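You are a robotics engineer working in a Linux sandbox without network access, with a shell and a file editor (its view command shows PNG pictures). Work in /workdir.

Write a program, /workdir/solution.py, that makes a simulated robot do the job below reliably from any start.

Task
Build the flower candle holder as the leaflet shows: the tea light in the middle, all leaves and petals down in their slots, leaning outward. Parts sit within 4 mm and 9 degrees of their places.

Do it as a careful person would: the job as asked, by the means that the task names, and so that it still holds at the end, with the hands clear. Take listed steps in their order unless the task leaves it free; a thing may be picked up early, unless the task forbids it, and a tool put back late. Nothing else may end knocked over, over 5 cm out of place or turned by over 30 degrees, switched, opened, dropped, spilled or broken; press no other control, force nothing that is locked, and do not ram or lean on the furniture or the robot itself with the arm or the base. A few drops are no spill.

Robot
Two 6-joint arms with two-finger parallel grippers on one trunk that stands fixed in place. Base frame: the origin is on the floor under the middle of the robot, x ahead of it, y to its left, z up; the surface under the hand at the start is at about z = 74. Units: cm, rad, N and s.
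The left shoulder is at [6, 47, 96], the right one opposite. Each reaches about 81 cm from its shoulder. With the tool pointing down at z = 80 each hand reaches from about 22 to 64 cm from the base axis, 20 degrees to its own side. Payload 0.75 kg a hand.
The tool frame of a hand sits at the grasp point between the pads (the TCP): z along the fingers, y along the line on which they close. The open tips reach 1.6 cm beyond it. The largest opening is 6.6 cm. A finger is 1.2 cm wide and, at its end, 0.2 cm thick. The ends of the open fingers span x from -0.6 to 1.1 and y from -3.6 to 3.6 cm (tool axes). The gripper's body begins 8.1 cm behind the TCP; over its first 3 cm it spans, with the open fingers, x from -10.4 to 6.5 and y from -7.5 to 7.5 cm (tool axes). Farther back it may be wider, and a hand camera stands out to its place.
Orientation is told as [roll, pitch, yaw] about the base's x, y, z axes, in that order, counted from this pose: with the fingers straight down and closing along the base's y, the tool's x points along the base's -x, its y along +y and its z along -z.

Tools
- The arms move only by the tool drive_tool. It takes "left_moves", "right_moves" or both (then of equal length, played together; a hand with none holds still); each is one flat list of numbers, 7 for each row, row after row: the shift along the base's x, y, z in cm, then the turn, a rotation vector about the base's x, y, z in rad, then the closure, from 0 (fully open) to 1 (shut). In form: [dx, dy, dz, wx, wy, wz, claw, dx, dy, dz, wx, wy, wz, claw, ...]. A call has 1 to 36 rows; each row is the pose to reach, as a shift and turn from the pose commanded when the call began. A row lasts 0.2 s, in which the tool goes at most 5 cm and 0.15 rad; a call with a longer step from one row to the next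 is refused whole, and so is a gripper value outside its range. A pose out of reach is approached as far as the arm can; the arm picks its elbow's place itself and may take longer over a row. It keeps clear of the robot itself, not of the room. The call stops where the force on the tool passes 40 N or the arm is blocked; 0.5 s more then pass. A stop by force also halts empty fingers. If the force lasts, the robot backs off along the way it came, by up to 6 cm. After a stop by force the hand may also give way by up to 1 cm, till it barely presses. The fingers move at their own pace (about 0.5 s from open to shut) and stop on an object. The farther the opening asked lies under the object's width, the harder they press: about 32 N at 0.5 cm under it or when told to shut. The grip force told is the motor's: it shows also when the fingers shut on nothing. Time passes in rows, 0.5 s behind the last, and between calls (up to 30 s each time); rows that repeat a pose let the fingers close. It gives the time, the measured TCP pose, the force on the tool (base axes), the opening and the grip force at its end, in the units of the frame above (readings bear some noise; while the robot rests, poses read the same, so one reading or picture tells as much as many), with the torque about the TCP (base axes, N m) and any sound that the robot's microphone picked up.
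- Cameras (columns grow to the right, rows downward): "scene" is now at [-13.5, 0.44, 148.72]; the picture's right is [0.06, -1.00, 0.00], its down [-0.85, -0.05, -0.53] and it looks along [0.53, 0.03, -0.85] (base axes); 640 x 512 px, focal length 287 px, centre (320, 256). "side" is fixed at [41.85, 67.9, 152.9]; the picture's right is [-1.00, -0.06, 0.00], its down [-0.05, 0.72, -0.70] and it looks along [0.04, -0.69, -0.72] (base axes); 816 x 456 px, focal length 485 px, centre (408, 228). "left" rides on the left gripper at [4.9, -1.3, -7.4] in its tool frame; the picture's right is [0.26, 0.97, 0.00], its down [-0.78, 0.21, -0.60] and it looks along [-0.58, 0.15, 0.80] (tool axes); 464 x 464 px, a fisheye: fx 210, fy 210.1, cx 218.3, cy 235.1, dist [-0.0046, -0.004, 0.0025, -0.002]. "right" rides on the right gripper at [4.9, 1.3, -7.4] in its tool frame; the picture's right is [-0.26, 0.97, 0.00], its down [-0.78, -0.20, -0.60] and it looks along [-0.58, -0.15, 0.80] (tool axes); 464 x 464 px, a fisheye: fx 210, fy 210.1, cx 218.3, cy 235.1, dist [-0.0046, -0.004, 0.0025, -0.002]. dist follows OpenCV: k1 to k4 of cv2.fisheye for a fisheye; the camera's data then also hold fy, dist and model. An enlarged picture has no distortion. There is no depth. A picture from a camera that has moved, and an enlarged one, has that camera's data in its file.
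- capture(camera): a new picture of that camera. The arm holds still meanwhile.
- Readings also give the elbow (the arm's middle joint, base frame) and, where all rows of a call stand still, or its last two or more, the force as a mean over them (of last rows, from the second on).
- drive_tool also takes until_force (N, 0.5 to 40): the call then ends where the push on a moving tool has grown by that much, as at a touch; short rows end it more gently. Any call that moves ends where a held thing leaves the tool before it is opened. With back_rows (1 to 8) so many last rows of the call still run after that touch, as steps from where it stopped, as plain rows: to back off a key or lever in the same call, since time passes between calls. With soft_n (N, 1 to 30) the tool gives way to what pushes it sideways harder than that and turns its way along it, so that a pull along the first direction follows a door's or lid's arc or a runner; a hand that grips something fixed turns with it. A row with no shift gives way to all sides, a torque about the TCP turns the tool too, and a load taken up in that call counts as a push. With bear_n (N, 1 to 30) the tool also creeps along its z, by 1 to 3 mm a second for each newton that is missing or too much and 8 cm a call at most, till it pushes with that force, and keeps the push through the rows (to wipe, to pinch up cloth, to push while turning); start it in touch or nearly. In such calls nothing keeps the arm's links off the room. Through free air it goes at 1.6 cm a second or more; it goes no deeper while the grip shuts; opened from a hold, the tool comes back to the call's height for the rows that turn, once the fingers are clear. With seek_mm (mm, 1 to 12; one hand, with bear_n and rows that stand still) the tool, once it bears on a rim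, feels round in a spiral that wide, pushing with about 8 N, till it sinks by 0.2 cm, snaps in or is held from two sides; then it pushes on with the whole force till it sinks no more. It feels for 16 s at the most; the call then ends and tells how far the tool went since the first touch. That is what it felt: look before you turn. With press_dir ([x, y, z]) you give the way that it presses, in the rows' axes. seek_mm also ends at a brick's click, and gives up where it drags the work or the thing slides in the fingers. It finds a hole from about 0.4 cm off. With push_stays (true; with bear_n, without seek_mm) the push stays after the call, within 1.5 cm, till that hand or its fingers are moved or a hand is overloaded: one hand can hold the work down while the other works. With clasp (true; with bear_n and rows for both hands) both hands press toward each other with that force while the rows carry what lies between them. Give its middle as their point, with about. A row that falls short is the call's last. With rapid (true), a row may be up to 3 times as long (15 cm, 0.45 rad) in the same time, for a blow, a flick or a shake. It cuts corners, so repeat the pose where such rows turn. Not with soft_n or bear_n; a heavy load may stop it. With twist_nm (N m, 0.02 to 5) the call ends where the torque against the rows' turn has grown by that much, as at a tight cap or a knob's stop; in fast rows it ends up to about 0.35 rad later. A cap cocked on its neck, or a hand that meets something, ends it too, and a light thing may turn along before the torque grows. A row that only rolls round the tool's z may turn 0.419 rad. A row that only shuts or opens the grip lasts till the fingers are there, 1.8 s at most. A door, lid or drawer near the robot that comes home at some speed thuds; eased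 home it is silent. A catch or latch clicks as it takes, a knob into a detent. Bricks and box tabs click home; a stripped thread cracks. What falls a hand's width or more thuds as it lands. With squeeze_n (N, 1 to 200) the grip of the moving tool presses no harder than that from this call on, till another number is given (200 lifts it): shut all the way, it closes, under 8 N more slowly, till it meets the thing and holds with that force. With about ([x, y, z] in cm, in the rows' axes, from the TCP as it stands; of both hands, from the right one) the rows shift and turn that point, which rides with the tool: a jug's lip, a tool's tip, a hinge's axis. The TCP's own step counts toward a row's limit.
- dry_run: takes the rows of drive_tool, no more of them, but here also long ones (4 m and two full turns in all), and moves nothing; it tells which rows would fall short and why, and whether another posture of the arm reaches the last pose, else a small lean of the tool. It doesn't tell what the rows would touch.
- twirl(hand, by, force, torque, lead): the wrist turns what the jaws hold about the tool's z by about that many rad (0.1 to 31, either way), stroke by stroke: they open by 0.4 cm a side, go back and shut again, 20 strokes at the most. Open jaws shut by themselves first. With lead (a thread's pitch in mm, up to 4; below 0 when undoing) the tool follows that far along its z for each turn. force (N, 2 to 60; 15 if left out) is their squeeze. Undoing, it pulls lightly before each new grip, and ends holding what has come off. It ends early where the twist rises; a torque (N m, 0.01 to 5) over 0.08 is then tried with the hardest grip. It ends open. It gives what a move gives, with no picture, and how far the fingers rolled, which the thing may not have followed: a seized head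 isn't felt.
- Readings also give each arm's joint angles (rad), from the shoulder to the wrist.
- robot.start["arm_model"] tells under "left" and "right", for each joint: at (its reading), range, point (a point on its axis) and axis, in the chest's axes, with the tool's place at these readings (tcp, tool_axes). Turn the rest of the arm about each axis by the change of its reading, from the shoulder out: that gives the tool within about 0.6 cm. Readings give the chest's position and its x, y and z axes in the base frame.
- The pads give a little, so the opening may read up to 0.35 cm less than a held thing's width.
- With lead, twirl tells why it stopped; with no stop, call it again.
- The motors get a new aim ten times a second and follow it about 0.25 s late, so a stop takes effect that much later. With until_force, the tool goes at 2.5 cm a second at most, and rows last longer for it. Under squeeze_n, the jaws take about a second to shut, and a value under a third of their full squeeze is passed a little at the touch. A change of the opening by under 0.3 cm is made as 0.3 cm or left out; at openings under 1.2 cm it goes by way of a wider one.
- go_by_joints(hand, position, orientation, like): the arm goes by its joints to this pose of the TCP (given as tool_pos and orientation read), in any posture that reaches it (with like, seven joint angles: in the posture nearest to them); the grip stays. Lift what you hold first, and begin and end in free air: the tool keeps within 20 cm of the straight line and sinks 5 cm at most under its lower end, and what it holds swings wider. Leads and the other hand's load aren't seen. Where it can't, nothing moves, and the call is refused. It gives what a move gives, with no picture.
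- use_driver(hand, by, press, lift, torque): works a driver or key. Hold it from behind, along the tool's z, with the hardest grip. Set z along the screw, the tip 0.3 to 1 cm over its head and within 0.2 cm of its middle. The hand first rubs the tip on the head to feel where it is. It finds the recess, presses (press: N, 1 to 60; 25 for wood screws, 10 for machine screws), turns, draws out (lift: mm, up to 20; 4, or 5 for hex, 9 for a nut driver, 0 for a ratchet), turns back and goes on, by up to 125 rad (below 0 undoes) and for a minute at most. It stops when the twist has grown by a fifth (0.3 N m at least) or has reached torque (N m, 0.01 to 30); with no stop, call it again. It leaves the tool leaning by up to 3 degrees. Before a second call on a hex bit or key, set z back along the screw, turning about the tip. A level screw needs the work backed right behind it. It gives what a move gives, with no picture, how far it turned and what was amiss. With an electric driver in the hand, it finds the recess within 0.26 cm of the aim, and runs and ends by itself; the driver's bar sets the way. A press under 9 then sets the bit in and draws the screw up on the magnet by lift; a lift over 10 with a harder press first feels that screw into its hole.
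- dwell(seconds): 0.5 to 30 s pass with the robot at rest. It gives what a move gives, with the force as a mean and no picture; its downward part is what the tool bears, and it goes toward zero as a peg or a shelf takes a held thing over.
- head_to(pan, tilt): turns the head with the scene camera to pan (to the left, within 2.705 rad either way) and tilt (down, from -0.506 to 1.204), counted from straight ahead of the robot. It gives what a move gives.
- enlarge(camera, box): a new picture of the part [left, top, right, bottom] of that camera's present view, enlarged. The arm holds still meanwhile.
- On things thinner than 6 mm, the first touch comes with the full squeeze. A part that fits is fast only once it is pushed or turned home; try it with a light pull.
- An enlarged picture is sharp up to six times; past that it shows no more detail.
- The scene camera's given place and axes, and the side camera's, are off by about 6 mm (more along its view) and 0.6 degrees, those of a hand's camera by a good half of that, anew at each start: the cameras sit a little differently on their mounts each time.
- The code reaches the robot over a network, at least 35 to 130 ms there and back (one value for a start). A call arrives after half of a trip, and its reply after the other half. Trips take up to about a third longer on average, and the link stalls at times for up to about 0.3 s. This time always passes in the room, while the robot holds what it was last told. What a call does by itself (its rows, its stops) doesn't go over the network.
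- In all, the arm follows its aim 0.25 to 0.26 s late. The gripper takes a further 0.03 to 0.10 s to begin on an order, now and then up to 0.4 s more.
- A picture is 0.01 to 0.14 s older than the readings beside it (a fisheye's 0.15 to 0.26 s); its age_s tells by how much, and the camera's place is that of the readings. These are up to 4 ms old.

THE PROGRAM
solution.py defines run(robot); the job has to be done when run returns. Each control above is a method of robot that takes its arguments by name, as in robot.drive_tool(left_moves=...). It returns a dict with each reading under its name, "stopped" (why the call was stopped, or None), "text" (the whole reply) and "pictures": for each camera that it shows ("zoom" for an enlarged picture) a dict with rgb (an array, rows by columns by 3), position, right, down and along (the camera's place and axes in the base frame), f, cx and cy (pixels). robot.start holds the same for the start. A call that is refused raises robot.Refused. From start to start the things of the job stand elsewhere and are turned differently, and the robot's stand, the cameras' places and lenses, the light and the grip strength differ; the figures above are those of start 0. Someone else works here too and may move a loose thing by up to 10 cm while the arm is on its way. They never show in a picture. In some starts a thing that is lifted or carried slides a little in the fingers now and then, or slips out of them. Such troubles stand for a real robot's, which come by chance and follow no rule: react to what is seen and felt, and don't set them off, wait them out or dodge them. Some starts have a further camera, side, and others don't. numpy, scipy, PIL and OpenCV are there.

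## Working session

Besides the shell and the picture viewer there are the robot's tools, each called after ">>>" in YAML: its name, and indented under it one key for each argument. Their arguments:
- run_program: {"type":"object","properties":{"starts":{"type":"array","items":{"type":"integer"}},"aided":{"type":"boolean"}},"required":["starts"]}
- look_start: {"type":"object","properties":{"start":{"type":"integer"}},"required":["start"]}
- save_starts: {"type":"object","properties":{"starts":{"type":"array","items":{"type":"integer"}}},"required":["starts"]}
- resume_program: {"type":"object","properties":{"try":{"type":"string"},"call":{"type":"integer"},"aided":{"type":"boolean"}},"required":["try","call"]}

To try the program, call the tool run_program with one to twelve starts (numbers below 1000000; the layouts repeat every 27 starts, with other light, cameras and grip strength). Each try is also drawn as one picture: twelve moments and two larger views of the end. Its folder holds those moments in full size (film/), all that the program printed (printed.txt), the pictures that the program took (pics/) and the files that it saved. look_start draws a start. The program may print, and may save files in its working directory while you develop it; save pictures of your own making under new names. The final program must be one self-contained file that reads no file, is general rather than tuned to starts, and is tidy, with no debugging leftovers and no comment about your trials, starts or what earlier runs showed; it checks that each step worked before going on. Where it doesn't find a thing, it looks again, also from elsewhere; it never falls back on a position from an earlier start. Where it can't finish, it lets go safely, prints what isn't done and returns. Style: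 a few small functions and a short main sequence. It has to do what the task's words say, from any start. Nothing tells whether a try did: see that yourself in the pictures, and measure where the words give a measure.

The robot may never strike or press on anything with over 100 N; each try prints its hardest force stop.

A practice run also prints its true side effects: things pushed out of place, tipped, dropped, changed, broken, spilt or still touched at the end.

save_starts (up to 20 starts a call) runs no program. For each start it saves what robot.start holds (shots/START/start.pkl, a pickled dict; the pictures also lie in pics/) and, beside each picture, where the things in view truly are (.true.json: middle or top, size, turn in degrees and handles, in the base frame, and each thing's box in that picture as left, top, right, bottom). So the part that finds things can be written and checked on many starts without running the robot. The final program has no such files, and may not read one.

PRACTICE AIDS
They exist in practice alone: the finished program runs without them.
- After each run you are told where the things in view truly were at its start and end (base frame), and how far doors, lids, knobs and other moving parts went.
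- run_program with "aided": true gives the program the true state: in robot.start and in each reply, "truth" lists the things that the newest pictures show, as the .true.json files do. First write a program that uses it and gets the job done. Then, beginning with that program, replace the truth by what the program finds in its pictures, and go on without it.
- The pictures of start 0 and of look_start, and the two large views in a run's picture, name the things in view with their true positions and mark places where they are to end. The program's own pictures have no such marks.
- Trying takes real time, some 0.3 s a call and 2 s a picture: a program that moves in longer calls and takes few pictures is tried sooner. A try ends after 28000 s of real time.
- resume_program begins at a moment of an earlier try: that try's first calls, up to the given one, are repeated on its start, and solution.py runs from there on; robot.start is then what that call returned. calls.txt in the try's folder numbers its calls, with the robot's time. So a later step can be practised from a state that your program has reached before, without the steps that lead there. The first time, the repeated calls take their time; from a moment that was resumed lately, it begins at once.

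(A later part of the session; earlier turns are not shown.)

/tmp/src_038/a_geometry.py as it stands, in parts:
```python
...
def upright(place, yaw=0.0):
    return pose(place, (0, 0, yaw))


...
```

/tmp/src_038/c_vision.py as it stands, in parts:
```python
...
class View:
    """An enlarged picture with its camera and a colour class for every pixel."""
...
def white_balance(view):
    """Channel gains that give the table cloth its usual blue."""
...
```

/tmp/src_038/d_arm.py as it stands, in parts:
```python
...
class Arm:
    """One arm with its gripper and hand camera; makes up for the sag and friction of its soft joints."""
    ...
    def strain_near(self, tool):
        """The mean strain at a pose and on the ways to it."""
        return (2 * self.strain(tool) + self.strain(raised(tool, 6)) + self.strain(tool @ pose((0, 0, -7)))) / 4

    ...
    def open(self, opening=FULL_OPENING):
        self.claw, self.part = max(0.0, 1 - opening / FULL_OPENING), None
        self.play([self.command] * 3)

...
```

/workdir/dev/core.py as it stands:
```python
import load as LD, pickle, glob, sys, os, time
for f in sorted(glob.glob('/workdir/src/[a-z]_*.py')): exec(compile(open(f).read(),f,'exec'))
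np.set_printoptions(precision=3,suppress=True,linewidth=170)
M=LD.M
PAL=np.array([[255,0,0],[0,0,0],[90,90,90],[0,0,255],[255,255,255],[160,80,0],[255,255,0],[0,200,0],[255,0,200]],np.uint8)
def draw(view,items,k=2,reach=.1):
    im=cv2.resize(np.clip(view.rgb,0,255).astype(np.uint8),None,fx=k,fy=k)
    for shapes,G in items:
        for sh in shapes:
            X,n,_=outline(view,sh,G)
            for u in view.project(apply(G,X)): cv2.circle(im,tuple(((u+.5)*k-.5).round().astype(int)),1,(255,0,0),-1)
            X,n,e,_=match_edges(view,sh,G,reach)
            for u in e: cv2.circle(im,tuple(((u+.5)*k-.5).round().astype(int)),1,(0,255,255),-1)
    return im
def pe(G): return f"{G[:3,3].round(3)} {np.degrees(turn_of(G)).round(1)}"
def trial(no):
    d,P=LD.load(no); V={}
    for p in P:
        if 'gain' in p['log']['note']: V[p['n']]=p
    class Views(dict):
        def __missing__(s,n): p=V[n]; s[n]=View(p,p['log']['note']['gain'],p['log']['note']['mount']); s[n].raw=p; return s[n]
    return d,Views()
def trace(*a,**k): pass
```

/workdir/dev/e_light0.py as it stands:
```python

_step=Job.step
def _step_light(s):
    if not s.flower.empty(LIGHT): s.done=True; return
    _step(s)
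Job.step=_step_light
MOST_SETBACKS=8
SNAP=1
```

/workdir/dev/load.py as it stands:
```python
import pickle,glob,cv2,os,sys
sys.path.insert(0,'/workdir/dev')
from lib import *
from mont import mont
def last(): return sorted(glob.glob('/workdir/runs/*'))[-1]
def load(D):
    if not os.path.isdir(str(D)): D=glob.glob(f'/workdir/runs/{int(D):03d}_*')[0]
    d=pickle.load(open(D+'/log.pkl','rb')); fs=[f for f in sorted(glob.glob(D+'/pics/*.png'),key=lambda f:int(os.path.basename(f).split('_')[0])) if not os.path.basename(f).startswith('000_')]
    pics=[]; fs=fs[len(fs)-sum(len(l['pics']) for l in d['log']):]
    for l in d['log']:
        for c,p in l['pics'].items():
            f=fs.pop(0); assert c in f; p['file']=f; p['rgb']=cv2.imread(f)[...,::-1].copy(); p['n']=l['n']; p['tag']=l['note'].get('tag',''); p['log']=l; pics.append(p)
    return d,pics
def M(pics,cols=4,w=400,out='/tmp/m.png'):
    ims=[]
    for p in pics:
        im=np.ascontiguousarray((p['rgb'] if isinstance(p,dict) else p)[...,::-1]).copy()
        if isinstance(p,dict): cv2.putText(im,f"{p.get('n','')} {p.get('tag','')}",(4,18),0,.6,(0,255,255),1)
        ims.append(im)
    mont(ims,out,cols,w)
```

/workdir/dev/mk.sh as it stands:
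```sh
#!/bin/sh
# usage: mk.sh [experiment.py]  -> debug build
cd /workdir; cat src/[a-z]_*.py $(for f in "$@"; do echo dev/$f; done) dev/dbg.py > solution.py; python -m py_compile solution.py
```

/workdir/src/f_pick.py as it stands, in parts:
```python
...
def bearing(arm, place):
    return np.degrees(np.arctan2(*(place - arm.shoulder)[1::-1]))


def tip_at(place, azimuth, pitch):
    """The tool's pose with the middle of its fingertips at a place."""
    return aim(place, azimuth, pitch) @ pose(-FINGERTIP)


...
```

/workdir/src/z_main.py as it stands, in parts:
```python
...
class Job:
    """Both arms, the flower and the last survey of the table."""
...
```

>>> run_program:
  starts: [17]
  aided: true

```text
start 17: the program ran to its end; ended at 155 s after 96 calls; force stops 0; side effects: none; picture: runs/039_start17/film.png
truly, at the start (base frame, cm): flower base middle [53.2, 2.0, 75.2], turned -94.0 degrees; yellow tea light middle [39.7, 10.3, 74.7], turned -90.0 degrees; clay leaf middle [37.6, 36.5, 77.0], turned -95.0 degrees; clay leaf middle [36.8, 28.5, 77.0], turned -95.0 degrees; clay leaf middle [36.1, 20.6, 77.0], turned -95.0 degrees; clay leaf middle [46.2, 31.7, 77.0], turned -95.0 degrees; clay leaf middle [45.4, 23.7, 77.0], turned -95.0 degrees; clay petal middle [47.7, -17.1, 77.8], turned -129.0 degrees; clay petal middle [42.7, -23.3, 77.9], turned -129.0 degrees; clay petal middle [37.6, -29.5, 77.8], turned -129.0 degrees; clay petal middle [52.2, -25.8, 77.8], turned -129.0 degrees; clay petal middle [47.1, -32.0, 77.8], turned -129.0 degrees; leaf stand middle [39.1, 28.3, 74.9], turned -95.0 degrees; petal stand middle [44.5, -24.7, 74.9], turned -129.0 degrees; leaflet middle [66.9, 41.9, 87.3], turned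 -106.0 degrees
truly, at the end (base frame, cm): flower base middle [33.8, 0.6, 75.2], turned -95.0 degrees; yellow tea light middle [33.9, 0.6, 76.4], turned -105.0 degrees; clay leaf middle [37.6, 36.5, 77.0], turned -95.0 degrees; clay leaf middle [36.8, 28.5, 77.0], turned -95.0 degrees; clay leaf middle [36.1, 20.6, 77.0], turned -95.0 degrees; clay leaf middle [46.2, 31.7, 77.0], turned -95.0 degrees; clay leaf middle [45.4, 23.7, 77.0], turned -95.0 degrees; clay petal middle [47.7, -17.1, 77.8], turned -129.0 degrees; clay petal middle [42.7, -23.3, 77.9], turned -129.0 degrees; clay petal middle [37.6, -29.5, 77.8], turned -129.0 degrees; clay petal middle [52.2, -25.8, 77.8], turned -129.0 degrees; clay petal middle [47.1, -32.0, 77.8], turned -129.0 degrees; leaf stand middle [39.1, 28.3, 74.9], turned -95.0 degrees; petal stand middle [44.5, -24.7, 74.9], turned -129.0 degrees; leaflet middle [66.9, 41.9, 87.3], turned -106.0 degrees
calls 96 pictures 27 clock [154.7] cpu 5
```

```bash
cd /workdir; cut -c1-190 runs/039_start17/trace.txt | head -40; sed -n 28,40p runs/038_start17/calls.txt | cut -c1-150; sed -n 28,40p runs/039_start17/calls.txt | cut -c1-150
```

```text
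16 survey  base=[53.25  1.5  76.4 ] stock=[0, 5, 5] strays=[[[40.0, 10.0]], 0, 0]
20   flower [52.8   1.81 75.75] [ 3.4  0.1 -8. ] share=0.94 moved=[-0.45  0.31 -0.65]
20 lying [39.97 11.16 75.62] [  2.8   1.5 -60. ] share=1.00 tilt=3.00 roll=1.60 low=73.88
20 =====  part=tea light* cost=0.18 number=0 ready=True hand=left
25   flower [52.74  1.98 75.69] [ 3.3  0.3 -8.4] share=0.95 moved=[-0.06  0.17 -0.06]
25 loose [39.91 11.31 75.59] [  3.1   0.7 -46.5] share=1.00 moved=[-0.07  0.15 -0.04]
25 plan  cost=0.17 hand=left width=3.80 lean=6.00 slope=4.83 roll=0.00 flip=False crowd=0
27   flower [52.69  1.8  75.91] [ 2.8 -0.2 -9.1] share=0.98 moved=[-0.05 -0.18  0.22]
27 loose [39.89 11.12 75.69] [  3.6  -0.3 -46.5] share=0.99 moved=[-0.01 -0.19  0.11]
29 loose [39.88 10.9  75.64] [  3.6   1.  -46.5] share=1.00 moved=[-0.01 -0.22 -0.05]
31 loose [39.96 10.94 75.7 ] [  3.4   0.7 -46.5] share=1.00 moved=[0.08 0.03 0.06]
31 grip [-0.05 -0.11 -0.13] [-0.2  0.2  0.2]
32 shut  width=3.69
32 out  shift=[0. 0. 0.] cost=0.00 straight=0.00
40 base [53.01  1.98 76.21] [-1.   1.1 -8.7] share=1.00 moved=[-0.24  0.48 -0.19] yaw=2.00
40 drag  base=[53.01  1.98 76.21] spot=[33.    0.   76.21] azimuth=45.75 pitch=27
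42 base [53.    2.12 76.22] [-1.   1.1 -8.3] share=0.92 moved=[-0.01  0.14  0.01] yaw=-2.00
60 survey  base=[34.   0.  76.4] stock=[0, 5, 5] strays=[0, 0, 0]
63   held  share=0.99 tries=1 rel=[ 0.02 -0.15 -0.01] [-1.   0.3 -0. ]
63 base [34.45  1.69 76.35] [ 3.7 -0.4 -9.2] share=1.00 moved=[1.45 1.69 0.14] yaw=0.00
66   track  share=0.99 rel=[-0.09  0.05  0.1 ] [ 0.   0.1 -0. ]
66   held  share=1.00 tries=1 rel=[ 0.02  0.01 -0.03] [0.3 0.5 0.3]
66 OFFSET [0.04 0.17 1.97] [-0.3  1.   0.5] end=[0.01 0.16 0.32]
69   track  share=0.99 rel=[ 0.05 -0.   -0.01] [-0.  -0.1 -0. ]
69   held  share=1.00 tries=1 rel=[ 0.02 -0.01 -0.05] [ 0.3 -0.5  0. ]
69 OFFSET [0.16 0.   1.48] [ 0.1 -0.6  0.7] end=[ 0.17  0.01 -0.17]
72   track  share=0.99 rel=[0.02 0.05 0.02] [ 0.   0.  -0.1]
72   held  share=0.99 tries=1 rel=[ 0.05  0.06 -0.05] [ 0.4 -0.9  0.2]
72 OFFSET [0.24 0.04 0.7 ] [-0.  -1.3  0.6] end=[ 0.27  0.04 -0.95]
72 miss 
76   track  share=0.99 rel=[ 0.01 -0.02 -0.01] [-0.1 -0.   0. ]
76   held  share=0.99 tries=1 rel=[ 0.01 -0.03 -0.03] [0.5 0.1 0.1]
76 OFFSET [ 0.05 -0.1   1.45] [ 0.4 -0.6  0.5] end=[ 0.07 -0.09 -0.2 ]
79   track  share=0.99 rel=[-0.   -0.02  0.  ] [ 0.   0.1 -0. ]
79   held  share=0.97 tries=1 rel=[0.07 0.02 0.01] [ 1.2 -6.4  0.1]
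79 OFFSET [-0.18 -0.02  0.41] [ 0.4 -7.4  0.4] end=[ 0.04 -0.01 -1.23]
79 wiggle 
83   track  share=0.99 rel=[0.02 0.08 0.02] [-0.   0.   0.2]
83   held  share=0.98 tries=1 rel=[-0.06  0.01  0.01] [-0.2  6.2 -0.1]
83 OFFSET [-0.08 -0.    0.03] [-0.4 -0.1 -0.3] end=[-0.07 -0.01 -1.62]
28 42.3 s drive_tool
29 42.4 s enlarge
30 44.5 s drive_tool
31 47.1 s drive_tool
32 49.3 s drive_tool
33 52.6 s drive_tool
34 54.2 s drive_tool
35 56.4 s drive_tool
36 57.3 s go_by_joints
37 58.9 s drive_tool
38 59.7 s go_by_joints
39 59.8 s enlarge
40 60.1 s enlarge
28 42.0 s drive_tool
29 42.1 s enlarge
30 43.8 s drive_tool
31 43.9 s enlarge
32 45.9 s drive_tool
33 48.6 s drive_tool
34 50.8 s drive_tool
35 55.0 s drive_tool
36 55.8 s go_by_joints
37 57.0 s drive_tool
38 62.0 s drive_tool
39 63.8 s drive_tool
40 63.9 s enlarge
```

```bash
cd /workdir/dev; cat > _g.py <<'EOF'
from core import *
import base64
d,V=trial('/workdir/runs/038_start17'); v=V[16]; p=v.raw
b=base64.b64encode(cv2.imencode('.jpg',p['rgb'],[1,92])[1]).decode()
meta={k:(np.array(p[k]).tolist()) for k in('position','right','down','along','f','cx','cy')}
open('e_first.py','w').write(f'''
import base64
_P=dict({meta},rgb=cv2.imdecode(np.frombuffer(base64.b64decode("{b}"),np.uint8),1))
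_ji=Job.__init__
def _jinit(s,robot):
    _ji(s,robot); s.first_view=View(_P,white_balance(View(_P)))
Job.__init__=_jinit
''')
EOF
python _g.py; ls -la e_first.py; cd ..; sh dev/mk.sh e_light0.py e_first.py
```

```text
-rw-r--r-- 1 agent agent 91432 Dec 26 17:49 e_first.py
```

>>> resume_program:
  try: "038_start17"
  call: 39
  aided: true

```text
start 17: the program ran to its end; ended at 465 s after 231 calls; force stops 0; side effects: flower light on the floor; picture: runs/040_start17/film.png
truly, at the start (base frame, cm): flower base middle [53.2, 2.0, 75.2], turned -94.0 degrees; yellow tea light middle [39.7, 10.3, 74.7], turned -90.0 degrees; clay leaf middle [37.6, 36.5, 77.0], turned -95.0 degrees; clay leaf middle [36.8, 28.5, 77.0], turned -95.0 degrees; clay leaf middle [36.1, 20.6, 77.0], turned -95.0 degrees; clay leaf middle [46.2, 31.7, 77.0], turned -95.0 degrees; clay leaf middle [45.4, 23.7, 77.0], turned -95.0 degrees; clay petal middle [47.7, -17.1, 77.8], turned -129.0 degrees; clay petal middle [42.7, -23.3, 77.9], turned -129.0 degrees; clay petal middle [37.6, -29.5, 77.8], turned -129.0 degrees; clay petal middle [52.2, -25.8, 77.8], turned -129.0 degrees; clay petal middle [47.1, -32.0, 77.8], turned -129.0 degrees; leaf stand middle [39.1, 28.3, 74.9], turned -95.0 degrees; petal stand middle [44.5, -24.7, 74.9], turned -129.0 degrees; leaflet middle [66.9, 41.9, 87.3], turned -106.0 degrees
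truly, at the end (base frame, cm): flower base middle [34.1, 0.4, 75.2], turned -92.0 degrees; yellow tea light middle [87.4, 137.1, 0.7], turned -65.0 degrees; clay leaf middle [34.2, 36.6, 77.0], turned -106.0 degrees; clay leaf middle [32.0, 28.9, 77.0], turned -106.0 degrees; clay leaf middle [29.8, 21.2, 77.0], turned -106.0 degrees; clay leaf middle [41.7, 30.1, 77.0], turned -106.0 degrees; clay leaf middle [39.6, 22.8, 77.0], turned -106.0 degrees; clay petal middle [47.7, -17.1, 77.8], turned -129.0 degrees; clay petal middle [42.7, -23.3, 77.9], turned -129.0 degrees; clay petal middle [37.6, -29.5, 77.8], turned -129.0 degrees; clay petal middle [52.2, -25.8, 77.8], turned -129.0 degrees; clay petal middle [47.1, -32.0, 77.8], turned -129.0 degrees; leaf stand middle [34.1, 28.3, 74.9], turned -106.0 degrees; petal stand middle [44.5, -24.7, 74.9], turned -129.0 degrees; leaflet middle [67.4, 42.1, 87.3], turned -105.0 degrees
35 !! [] stopped in row 5 (left hand): the held thing left the tool; the commanded pose is now the measured one
225 !! [] stopped in row 9 (left hand): the held thing left the tool; the commanded pose is now the measured one
Not finished. Empty seats: {'tea light': 1, 'leaf': 5, 'petal': 5}
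calls 230 pictures 52 clock [465.1] cpu 16
```

```bash
cd /workdir; cut -c1-200 runs/040_start17/trace.txt | grep -v "  flower\|laying" | head -120
```

```text
16 survey  base=[53.25  1.5  76.4 ] stock=[0, 5, 5] strays=[[[52.0, 26.0]], 0, 0]
20 lying [51.88 26.54 76.  ] [ 91.8  60.1 -79.3] share=0.92 tilt=97.17 roll=1.79 low=74.11
20 =====  part=tea light* cost=125.90 number=None ready=False hand=left
20 fetch 
25 loose [51.37 26.26 77.06] [ 87.6  59.6 -79.5] share=1.00 moved=[-0.52 -0.28  1.07]
25 plan  cost=100.74 hand=left width=3.80 lean=44.00 slope=50.19 roll=0.00 flip=True crowd=97.90
27 loose [51.28 26.13 77.02] [ 88.2  60.1 -79. ] share=0.91 moved=[-0.08 -0.13 -0.04]
29 loose [51.28 26.06 76.94] [ 87.8  60.4 -78.6] share=0.80 moved=[ 0.   -0.07 -0.08]
31 loose [51.29 26.03 76.91] [ 86.8  60.4 -78.4] share=0.75 moved=[ 0.01 -0.02 -0.04]
33 loose [51.32 26.04 76.92] [ 87.   60.3 -78.6] share=0.88 moved=[0.03 0.01 0.01]
33 grip [-0.74 -0.51 -0.97] [ 1.2 -0.   0.4]
34 shut  width=3.52
34 out  shift=[-4.  0.  0.] cost=0.40 straight=1.90
35 TROUBLE  why=left arm stopped: stopped in row 5 (left hand): the held thing left the tool; the commande
42 survey  base=[53.25  1.5  76.4 ] stock=[0, 5, 5] strays=[[[52.0, 30.0]], 0, 0]
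46 lying [52.64 30.88 76.22] [ -0.8  -6.5 159.9] share=1.00 tilt=4.63 roll=-4.62 low=74.42
46 =====  part=tea light* cost=32.28 number=0 ready=True hand=left
51 loose [52.83 30.32 76.39] [  3.5  -2.4 -19.1] share=0.95 moved=[ 0.19 -0.56  0.17]
51 plan  cost=34.52 hand=left width=3.80 lean=42.00 slope=43.89 roll=0.00 flip=False crowd=24.67
53 loose [52.76 30.53 75.8 ] [  3.5  -2.4 -19.1] share=0.00 moved=[-0.07  0.21 -0.59]
53 TROUBLE  why=the tea light is not where it was
59 survey  base=[53.25  1.5  76.4 ] stock=[0, 5, 5] strays=[[[52.0, 30.0]], 0, 0]
63 lying [52.68 30.82 76.3 ] [  4.4   2.6 -99.9] share=1.00 tilt=4.51 roll=0.73 low=74.51
63 =====  part=tea light* cost=38.33 number=0 ready=True hand=left
68 loose [52.75 30.41 76.43] [  3.3  -2.2 -19.1] share=0.94 moved=[ 0.07 -0.41  0.13]
68 plan  cost=36.62 hand=left width=3.80 lean=45.00 slope=46.73 roll=0.00 flip=False crowd=20.92
70 loose [52.65 29.89 76.39] [  3.3  -2.2 -19.1] share=0.00 moved=[-0.1  -0.52 -0.04]
70 TROUBLE  why=the tea light is not where it was
76 survey  base=[53.25  1.5  76.4 ] stock=[0, 5, 5] strays=[[[52.0, 30.0]], 0, 0]
77 survey  base=[53.25  1.5  76.4 ] stock=[0, 5, 5] strays=[[[52.0, 30.0]], 0, 0]
82 survey  base=[51.5  4.  76.4] stock=[0, 5, 4] strays=[[[53.0, 33.0]], 0, [[35.0, -26.0]]]
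87 survey  base=[54.25 -2.   76.4 ] stock=[0, 2, 5] strays=[[[56.0, 24.0]], [[37.0, 22.0], [47.0, 24.0]], [[62.0, 28.0]]]
91 lying [53.18 30.37 77.37] [ 4.2 -2.8 60. ] share=1.00 tilt=4.83 roll=2.16 low=75.57
91 =====  part=tea light* cost=56.03 number=0 ready=True hand=left
96 loose [52.83 30.53 76.54] [  3.7  -1.9 -19.4] share=1.00 moved=[-0.36  0.16 -0.83]
96 plan  cost=39.57 hand=left width=3.80 lean=45.00 slope=46.39 roll=0.00 flip=False crowd=19.51
98 loose [52.87 30.29 77.18] [  3.7  -1.9 -19.4] share=0.00 moved=[ 0.04 -0.24  0.65]
98 TROUBLE  why=the tea light is not where it was
104 survey  base=[53.25  1.5  76.4 ] stock=[0, 5, 5] strays=[[[52.0, 30.0]], 0, 0]
105 survey  base=[53.25  1.5  76.4 ] stock=[0, 5, 5] strays=[[[52.0, 30.0]], 0, 0]
110 survey  base=[51.25  4.   76.4 ] stock=[0, 5, 4] strays=[[[53.0, 33.0]], 0, [[35.0, -26.0]]]
115 survey  base=[54.5 -2.  76.4] stock=[0, 2, 5] strays=[[[56.0, 24.0]], [[37.0, 22.0], [47.0, 24.0]], [[62.0, 28.0]]]
119 lying [53.14 30.44 77.37] [ 3.6 -4.4 99.9] share=1.00 tilt=5.01 roll=-0.96 low=75.56
119 =====  part=tea light* cost=60.98 number=0 ready=True hand=left
124 loose [52.83 30.53 76.49] [  3.7  -1.9 -19.3] share=1.00 moved=[-0.31  0.09 -0.88]
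124 plan  cost=44.92 hand=left width=3.80 lean=45.00 slope=46.40 roll=0.00 flip=False crowd=20.31
126 loose [52.98 30.67 77.41] [  3.7  -1.9 -19.3] share=0.00 moved=[0.15 0.14 0.92]
126 TROUBLE  why=the tea light is not where it was
132 survey  base=[53.25  1.5  76.4 ] stock=[0, 5, 5] strays=[[[52.0, 30.0]], 0, 0]
133 survey  base=[53.25  1.5  76.4 ] stock=[0, 5, 5] strays=[[[52.0, 30.0]], 0, 0]
138 survey  base=[51.5  4.  76.4] stock=[0, 5, 4] strays=[[[53.0, 33.0]], 0, [[35.0, -26.0]]]
143 survey  base=[54.5  -1.75 76.4 ] stock=[0, 2, 5] strays=[[[56.0, 25.0]], [[37.0, 23.0], [47.0, 24.0]], [[62.0, 28.0]]]
147 lying [52.72 30.82 76.29] [ 4.  -2.3 20. ] share=1.00 tilt=4.58 roll=3.50 low=74.50
147 =====  part=tea light* cost=56.14 number=0 ready=True hand=left
152 loose [52.79 30.38 76.42] [  3.5  -2.1 -19.1] share=0.97 moved=[ 0.08 -0.44  0.13]
152 plan  cost=50.65 hand=left width=3.80 lean=45.00 slope=46.64 roll=0.00 flip=False crowd=21.34
154 loose [52.73 30.47 75.79] [  3.5  -2.1 -19.1] share=0.00 moved=[-0.07  0.09 -0.64]
154 TROUBLE  why=the tea light is not where it was
160 survey  base=[53.25  1.5  76.4 ] stock=[0, 5, 5] strays=[[[52.0, 30.0]], 0, 0]
161 survey  base=[53.25  1.5  76.4 ] stock=[0, 5, 5] strays=[[[52.0, 30.0]], 0, 0]
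166 survey  base=[51.25  4.   76.4 ] stock=[0, 5, 4] strays=[[[53.0, 33.0]], 0, [[35.0, -26.0]]]
171 survey  base=[54.25 -2.   76.4 ] stock=[0, 2, 5] strays=[[[56.0, 24.0]], [[37.0, 22.0], [47.0, 24.0]], [[62.0, 28.0]]]
175 lying [52.78 30.86 76.36] [ 2.9 -3.9 60. ] share=1.00 tilt=4.67 roll=0.56 low=74.57
175 =====  part=tea light* cost=61.28 number=0 ready=True hand=left
180 loose [51.78 29.54 76.15] [  0.5  -1.5 -19. ] share=0.98 moved=[-1.   -1.32 -0.21]
180 plan  cost=42.69 hand=left width=3.80 lean=42.00 slope=43.37 roll=0.00 flip=False crowd=10.76
182 loose [52.84 29.8  76.29] [  2.   -2.8 -19. ] share=0.98 moved=[1.06 0.26 0.14]
184 loose [53.07 29.96 76.08] [  2.3  -2.7 -19. ] share=0.99 moved=[ 0.23  0.16 -0.21]
186 loose [53.05 30.01 76.06] [  2.3  -2.6 -19. ] share=1.00 moved=[-0.02  0.05 -0.03]
188 loose [53.04 30.01 76.05] [  2.3  -2.5 -19. ] share=1.00 moved=[-0.01  0.01 -0.01]
188 grip [-0.55  0.03 -0.1 ] [-0.3 -0.8 -1.6]
189 shut  width=3.69
189 out  shift=[-3.46  2.    0.  ] cost=0.40 straight=1.02
198 base [52.97  1.94 76.19] [-1.2  1.2 -8.7] share=0.98 moved=[-0.28  0.44 -0.21] yaw=-6.00
198 drag  base=[52.97  1.94 76.19] spot=[33.    0.   76.19] azimuth=45.75 pitch=27
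200 base [53.02  2.16 76.21] [-0.9  1.1 -8.3] share=0.92 moved=[0.04 0.22 0.02] yaw=0.00
218 survey  base=[34.5  -0.25 76.4 ] stock=[0, 5, 5] strays=[[[30.0, 25.0], [31.0, 33.0], [35.0, 19.0], [38.0, 27.0], [39.0, 36.0], [42.0, 35.0], [59.0, 28.0], [62.0, 41.0], [63.0, 36.0]], 0, 0]
219 TROUBLE  why=left arm cannot reach [32.7  0.4 84.5]
224 survey  base=[34.5  -0.25 76.4 ] stock=[0, 5, 5] strays=[[[30.0, 25.0], [30.0, 19.0], [31.0, 33.0], [36.0, 19.0], [38.0, 27.0], [39.0, 36.0], [59.0, 28.0], [62.0, 41.0], [63.0, 36.0]], 0, 0]
225 TROUBLE  why=left arm stopped: stopped in row 9 (left hand): the held thing left the tool; the commande
```

View /workdir/runs/040_start17/film.png

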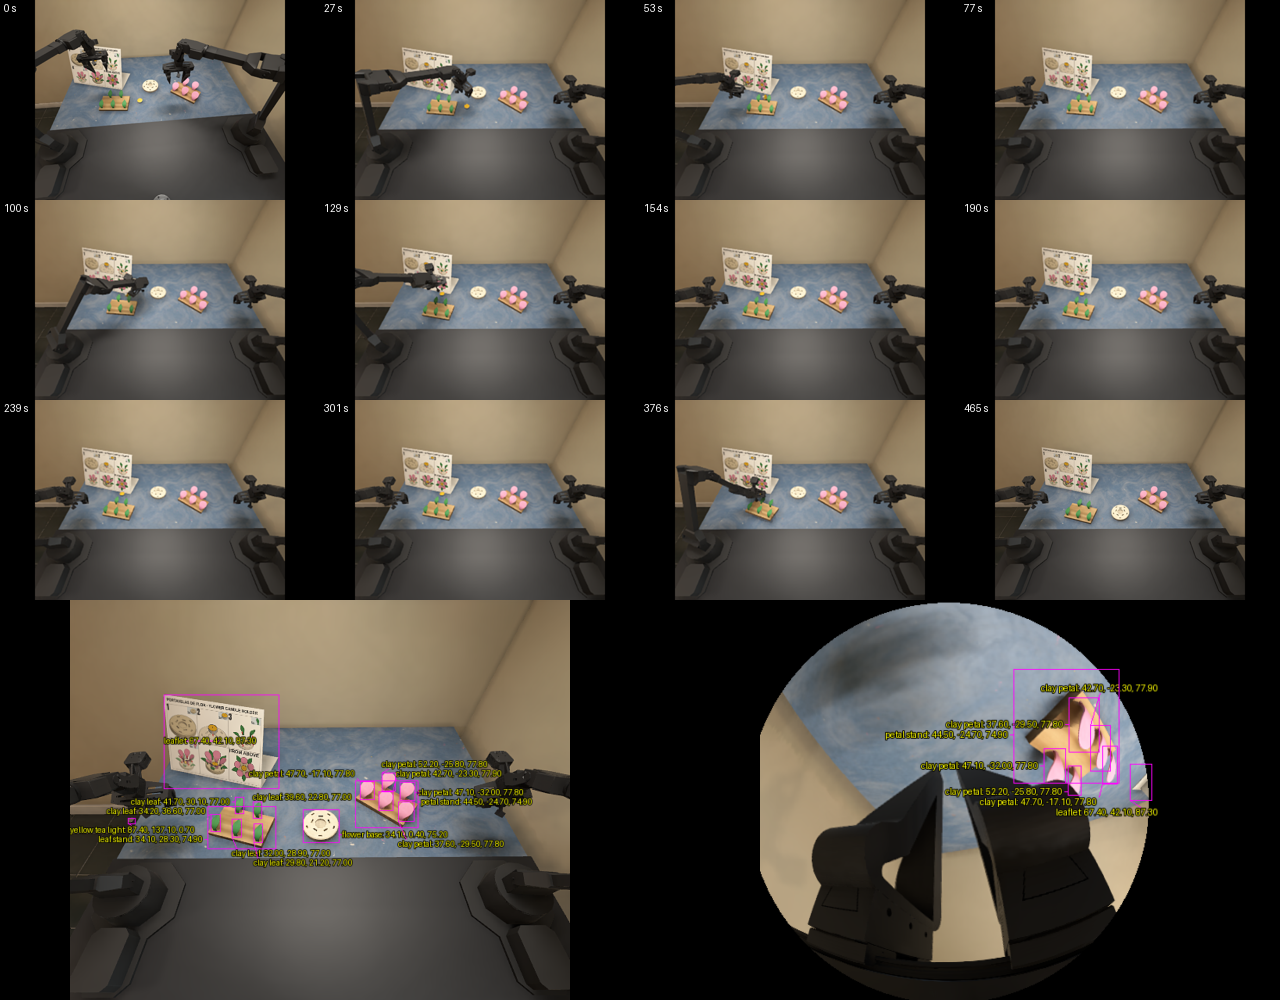

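```bash
cd /workdir; grep -H "left the tool\|shifted" runs/0[23]*/trace.txt | grep -v "033_\|034_\|027_\|028_\|029_" | cut -c1-110; cd dev; cat > _r.py <<'EOF'
from core import *
import json
class R: pass
d=pickle.load(open('/workdir/shots/0/start.pkl','rb')); r=R(); r.start=d
arms=[Arm(r,'left'),Arm(r,'right')]
for s in sorted(os.listdir('/workdir/shots'),key=int):
    f=glob.glob(f'/workdir/shots/{s}/**/*scene*.true.json',recursive=True)[0]; T=json.load(open(f))
    if s=='0': print([t for t in (T if isinstance(T,list) else T['things']) if 'leaflet' in str(t)])
    T=T if isinstance(T,list) else T['things']
    g=lambda n:[np.array(t['middle']) for t in T if n in t['name']]
    if not g('base') or not g('tea'): print(s,'-'); continue
    b=g('base')[0]; l=g('tea')[0]; out=[]
    for a in arms:
        c=[(round(a.strain_near(upright((*b[:2],77.35))@tip_at((0,0,-.6),bearing(a,b),p)),1),p) for p in range(6,46,3)]
        out.append(min(c,key=lambda x:x[0]+(x[1]/15)**2))
    print(s,b[:2],l[:2],[round(float(np.linalg.norm((b-a.shoulder)[:2]))) for a in arms],[(float(a),b) for a,b in out])
EOF
python _r.py
```

```text
runs/022_start0/trace.txt:420 TROUBLE  why=the petal has shifted in the fingers
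runs/022_start2/trace.txt:45 TROUBLE  why=left arm stopped: stopped in row 21 (left hand): the held thing left
runs/022_start3/trace.txt:407 TROUBLE  why=right arm stopped: stopped in row 15 (right hand): the held thing l
runs/022_start3/trace.txt:472 TROUBLE  why=right arm stopped: stopped in row 11 (right hand): the held thing l
runs/024_start10/trace.txt:46 TROUBLE  why=left arm stopped: stopped in row 20 (left hand): the held thing lef
runs/031_start2/trace.txt:431 TROUBLE  why=right arm stopped: stopped in row 8 (right hand): the held thing le
runs/031_start2/trace.txt:527 TROUBLE  why=right arm stopped: stopped in row 13 (right hand): the held thing l
runs/031_start3/trace.txt:101 TROUBLE  why=left arm stopped: stopped in row 25 (left hand): the held thing lef
runs/032_start12/trace.txt:480 TROUBLE  why=right arm stopped: stopped in row 5 (right hand): the held thing l
runs/032_start12/trace.txt:607 TROUBLE  why=right arm stopped: stopped in row 8 (right hand): the held thing l
runs/038_start17/trace.txt:33 TROUBLE  why=left arm stopped: stopped in row 11 (left hand): the held thing lef
runs/038_start22/trace.txt:61 TROUBLE  why=left arm stopped: stopped in row 18 (left hand): the held thing lef
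runs/038_start22/trace.txt:437 TROUBLE  why=right arm stopped: stopped in row 10 (right hand): the held thing 
runs/038_start22/trace.txt:1558 TROUBLE  why=right arm stopped: stopped in row 6 (right hand): the held thing 
runs/038_start22/trace.txt:1728 TROUBLE  why=right arm stopped: stopped in row 10 (right hand): the held thing
[]Traceback (most recent call last):
  File "/workdir/dev/_r.py", line 11, in <module>
    if not g('base') or not g('tea'): print(s,'-'); continue
           ~^^^^^^^^
  File "/workdir/dev/_r.py", line 10, in <lambda>
    g=lambda n:[np.array(t['middle']) for t in T if n in t['name']]
                         ~^^^^^^^^^^
KeyError: 'middle'
```

```bash
cd /workdir; head -c 1200 $(ls shots/0/pics/*scene*.true.json | head -1); echo; grep -h -B1 -A12 -i leaflet shots/0/pics/*scene*.true.json | head -60; for f in 022_start2 024_start10 031_start3; do grep -B6 "left the tool\|left$\|held thing lef" runs/$f/trace.txt | cut -c1-120 | head -8; done
```

```text
{"time_s": 0.0, "things": [{"name": "flower base", "centre": [50.5, -2.2, 75.2], "size": [12.6, 12.6, 2.4], "yaw": -96.0, "tilt": 0, "foot_top_z": [74.0, 76.4], "box": [320, 196, 358, 228]}, {"name": "yellow tea light", "centre": [36.7, -0.3, 74.7], "size": [3.8, 3.8, 1.5], "yaw": -90.0, "tilt": 0, "foot_top_z": [74.0, 75.5], "box": [325, 239, 337, 252]}, {"name": "clay leaf", "centre": [44.0, 34.1, 77.0], "size": [3.0, 4.8, 5.2], "yaw": -89.0, "tilt": 3, "foot_top_z": [74.3, 79.7], "box": [220, 207, 230, 226]}, {"name": "clay leaf", "centre": [44.2, 26.1, 77.0], "size": [3.0, 4.8, 5.2], "yaw": -89.0, "tilt": 3, "foot_top_z": [74.3, 79.7], "box": [245, 208, 255, 227]}, {"name": "clay leaf", "centre": [44.4, 18.1, 77.0], "size": [3.0, 4.8, 5.2], "yaw": -89.0, "tilt": 3, "foot_top_z": [74.3, 79.7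], "box": [270, 208, 280, 228]}, {"name": "clay leaf", "centre": [53.1, 30.3, 77.0], "size": [3.0, 4.8, 5.2], "yaw": -89.0, "tilt": 3, "foot_top_z": [74.3, 79.7], "box": [238, 187, 247, 205]}, {"name": "clay leaf", "centre": [53.3, 22.3, 77.0], "size": [3.0, 4.8, 5.2], "yaw": -89.0, "tilt": 3, "foot_top_z": [74.3, 79.7], "box": [262, 188, 271, 206]}, {"name": "clay petal", "centre": [59.5, -1
36   at  tip=[42.26 -1.29 76.18] force=[9.2, 5.9, 4.2]
37   at  tip=[39.86 -0.88 76.19] force=[9.5, 6.3, 4.0]
38   at  tip=[37.63 -0.44 76.21] force=[8.2, 6.1, 3.5]
39   at  tip=[35.27  0.09 76.27] force=[8.1, 4.7, 5.6]
40   at  tip=[33.09  0.46 76.27] force=[7.0, 3.9, 3.5]
44 survey  base=[34.75  0.25 76.4 ] light=None stock=[5, 5]
45 TROUBLE  why=left arm stopped: stopped in row 21 (left hand): the held thing left the tool; the command
36   at  tip=[43.18 -1.34 76.  ] force=[9.3, 5.4, 5.2]
37   at  tip=[40.68 -0.89 76.03] force=[8.7, 6.9, 3.6]
38   at  tip=[37.85 -0.39 76.06] force=[7.8, 5.4, 4.2]
39   at  tip=[35.46 -0.04 76.07] force=[7.8, 7.4, 3.2]
40   at  tip=[32.82  0.4  76.1 ] force=[8.1, 6.1, 4.8]
45 survey  base=[33.5   0.75 76.4 ] light=None stock=[5, 5]
46 TROUBLE  why=left arm stopped: stopped in row 20 (left hand): the held thing left the tool; the command
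93 loose [42.58 28.16 75.7 ] [  2.3   4.6 -25.4] share=0.96 moved=[0.19 0.11 0.11]
95 loose [42.72 28.08 75.72] [  2.4   4.5 -25.4] share=0.95 moved=[ 0.14 -0.07  0.02]
95 grip [ 0.12  0.07 -0.07] [0.2 0.1 0.1]
96 shut  width=2.81
98 lift  rise=2.59 width=2.81
99   held  share=0.90 tries=1 rel=[0.09 0.04 0.03] [-1.4  0.1 -0.1]
101 TROUBLE  why=left arm stopped: stopped in row 25 (left hand): the held thing left the tool; the command
```

```bash
cd /workdir/dev; sed -i "s/t\['middle'\]/t['centre']/" _r.py; python _r.py; grep -h '"leaflet"' -o /workdir/shots/*/pics/*.true.json | wc -l; grep -h "drag " ../runs/03[23]_start1[34]/trace.txt | cut -c1-140; grep -l leaflet /workdir/shots/*/pics/*.true.json | head -3;  python - <<'EOF'
import json,glob
for f in sorted(glob.glob('/workdir/shots/*/pics/*scene*.true.json')):
    for t in json.load(open(f))['things']:
        if 'leaflet' in t['name']: print(f.split('/')[3],t)
EOF
```

```text
[]
0 [50.5 -2.2] [36.7 -0.3] [66, 63] [(0.4, 21), (0.1, 15)]
1 [52.8  2.5] [40.3  4.6] [65, 68] [(0.2, 18), (0.3, 27)]
2 [48.2 -3.1] [51.2 13.3] [66, 61] [(0.5, 18), (0.1, 9)]
3 [48.8 -1. ] [38.7 14. ] [64, 63] [(0.5, 15), (0.3, 12)]
4 [54.3 -2. ] [44.5  9.7] [69, 66] [(0.7, 27), (0.3, 21)]
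5 [48.9 -2. ] [44.7 15.7] [65, 62] [(0.3, 18), (0.2, 12)]
6 [46.9  0.6] [47.4 13. ] [62, 63] [(0.1, 12), (0.3, 12)]
7 [51.7  0.3] [33.8  7.4] [65, 66] [(0.4, 18), (0.2, 21)]
8 [46.7  0.4] [43.7 12.3] [62, 62] [(0.1, 12), (0.2, 12)]
9 [50.1 -2.8] [52.   9.3] [67, 62] [(0.5, 21), (0.2, 12)]
10 [47.2 -1.7] [46.3 13.7] [64, 61] [(0.3, 15), (0.2, 9)]
11 [49.1  0.1] [43.3 11.4] [64, 64] [(0.2, 15), (0.3, 15)]
12 [46.5 -0.3] [45.8 14.1] [62, 62] [(0.2, 12), (0.1, 12)]
13 [47.2  0.4] [32.7 -0.3] [62, 63] [(0.2, 12), (0.3, 12)]
14 [54.1 -0.1] [36.5  6.2] [67, 67] [(0.3, 24), (0.3, 24)]
15 [52.2 -4.8] [51.3  9.5] [69, 63] [(0.4, 30), (0.2, 12)]
16 [54.9 -0.8] [37.1 10.9] [68, 67] [(0.4, 27), (0.3, 24)]
17 [53.2  2. ] [39.7 10.3] [65, 68] [(0.4, 18), (0.2, 27)]
18 [52.3 -3.6] [49.3 13.3] [69, 63] [(0.5, 27), (0.2, 15)]
19 [47.5 -2.7] [33.2  0.3] [65, 61] [(0.2, 18), (0.1, 9)]
20 [46.3 -0.6] [43.6 18. ] [62, 61] [(0.2, 12), (0.0, 12)]
21 [46.8 -1.6] [46.2 11.1] [63, 61] [(0.2, 15), (0.2, 9)]
22 [50.5 -3.5] [33.6  0.7] [67, 62] [(0.3, 24), (0.2, 12)]
23 [53.2 -0.1] [36.1 -0.9] [67, 67] [(0.6, 21), (0.5, 21)]
24 [48.3 -0.7] [32.4  4.6] [64, 63] [(0.3, 15), (0.3, 12)]
25 [51.6  1.5] [36.5  6.9] [64, 67] [(0.5, 15), (0.5, 21)]
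26 [48.9  0.5] [38.2 14.8] [63, 64] [(0.1, 15), (0.3, 15)]
36
36 drag  base=[46.96 -1.   76.06] spot=[33.    0.   76.06] azimuth=49.85 pitch=15
38 drag  base=[53.81 -0.02 76.28] spot=[30.    2.   76.28] azimuth=44.55 pitch=24
52 drag  base=[51.57  8.66 76.48] spot=[30.    2.   76.48] azimuth=50.84 pitch=39
79 drag  base=[45.92  7.16 76.46] spot=[30.    2.   76.46] azimuth=53.69 pitch=24
38 drag  base=[47.   -1.03 76.04] spot=[33.    0.   76.04] azimuth=49.85 pitch=15
52 drag  base=[43.07  4.78 75.95] spot=[33.    0.   75.95] azimuth=55.83 pitch=18
42 drag  base=[53.71  0.22 76.5 ] spot=[30.   2.  76.5] azimuth=44.55 pitch=24
/workdir/shots/11/pics/000_left.true.json
/workdir/shots/11/pics/000_right.true.json
/workdir/shots/11/pics/000_scene.true.json
11 {'name': 'leaflet', 'centre': [69.1, 18.1, 87.3], 'size': [42.0, 19.3, 26.5], 'yaw': -95.0, 'tilt': 0, 'foot_top_z': [74.0, 100.5], 'box': [263, 157, 376, 251]}
12 {'name': 'leaflet', 'centre': [75.5, 32.4, 87.3], 'size': [42.0, 19.3, 26.5], 'yaw': -81.0, 'tilt': 0, 'foot_top_z': [74.0, 100.5], 'box': [168, 187, 292, 276]}
16 {'name': 'leaflet', 'centre': [76.7, 27.4, 87.3], 'size': [42.0, 19.3, 26.5], 'yaw': -90.0, 'tilt': 0, 'foot_top_z': [74.0, 100.5], 'box': [154, 179, 282, 266]}
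17 {'name': 'leaflet', 'centre': [66.9, 41.9, 87.3], 'size': [42.0, 19.3, 26.5], 'yaw': -106.0, 'tilt': 0, 'foot_top_z': [74.0, 100.5], 'box': [84, 116, 244, 230]}
18 {'name': 'leaflet', 'centre': [79.4, 24.7, 87.3], 'size': [42.0, 19.3, 26.5], 'yaw': -96.0, 'tilt': 0, 'foot_top_z': [74.0, 100.5], 'box': [221, 213, 315, 284]}
20 {'name': 'leaflet', 'centre': [76.7, 20.8, 87.3], 'size': [42.0, 19.3, 26.5], 'yaw': -87.0, 'tilt': 0, 'foot_top_z': [74.0, 100.5], 'box': [196, 182, 313, 265]}
24 {'name': 'leaflet', 'centre': [75.0, 36.4, 87.3], 'size': [42.0, 19.3, 26.5], 'yaw': -109.0, 'tilt': 0, 'foot_top_z': [74.0, 100.5], 'box': [210, 134, 326, 237]}
6 {'name': 'leaflet', 'centre': [78.5, 23.2, 87.3], 'size': [42.0, 19.3, 26.5], 'yaw': -97.0, 'tilt': 0, 'foot_top_z': [74.0, 100.5], 'box': [234, 156, 334, 239]}
8 {'name': 'leaflet', 'centre': [79.9, 18.0, 87.3], 'size': [42.0, 19.3, 26.5], 'yaw': -85.0, 'tilt': 0, 'foot_top_z': [74.0, 100.5], 'box': [270, 129, 371, 208]}
```

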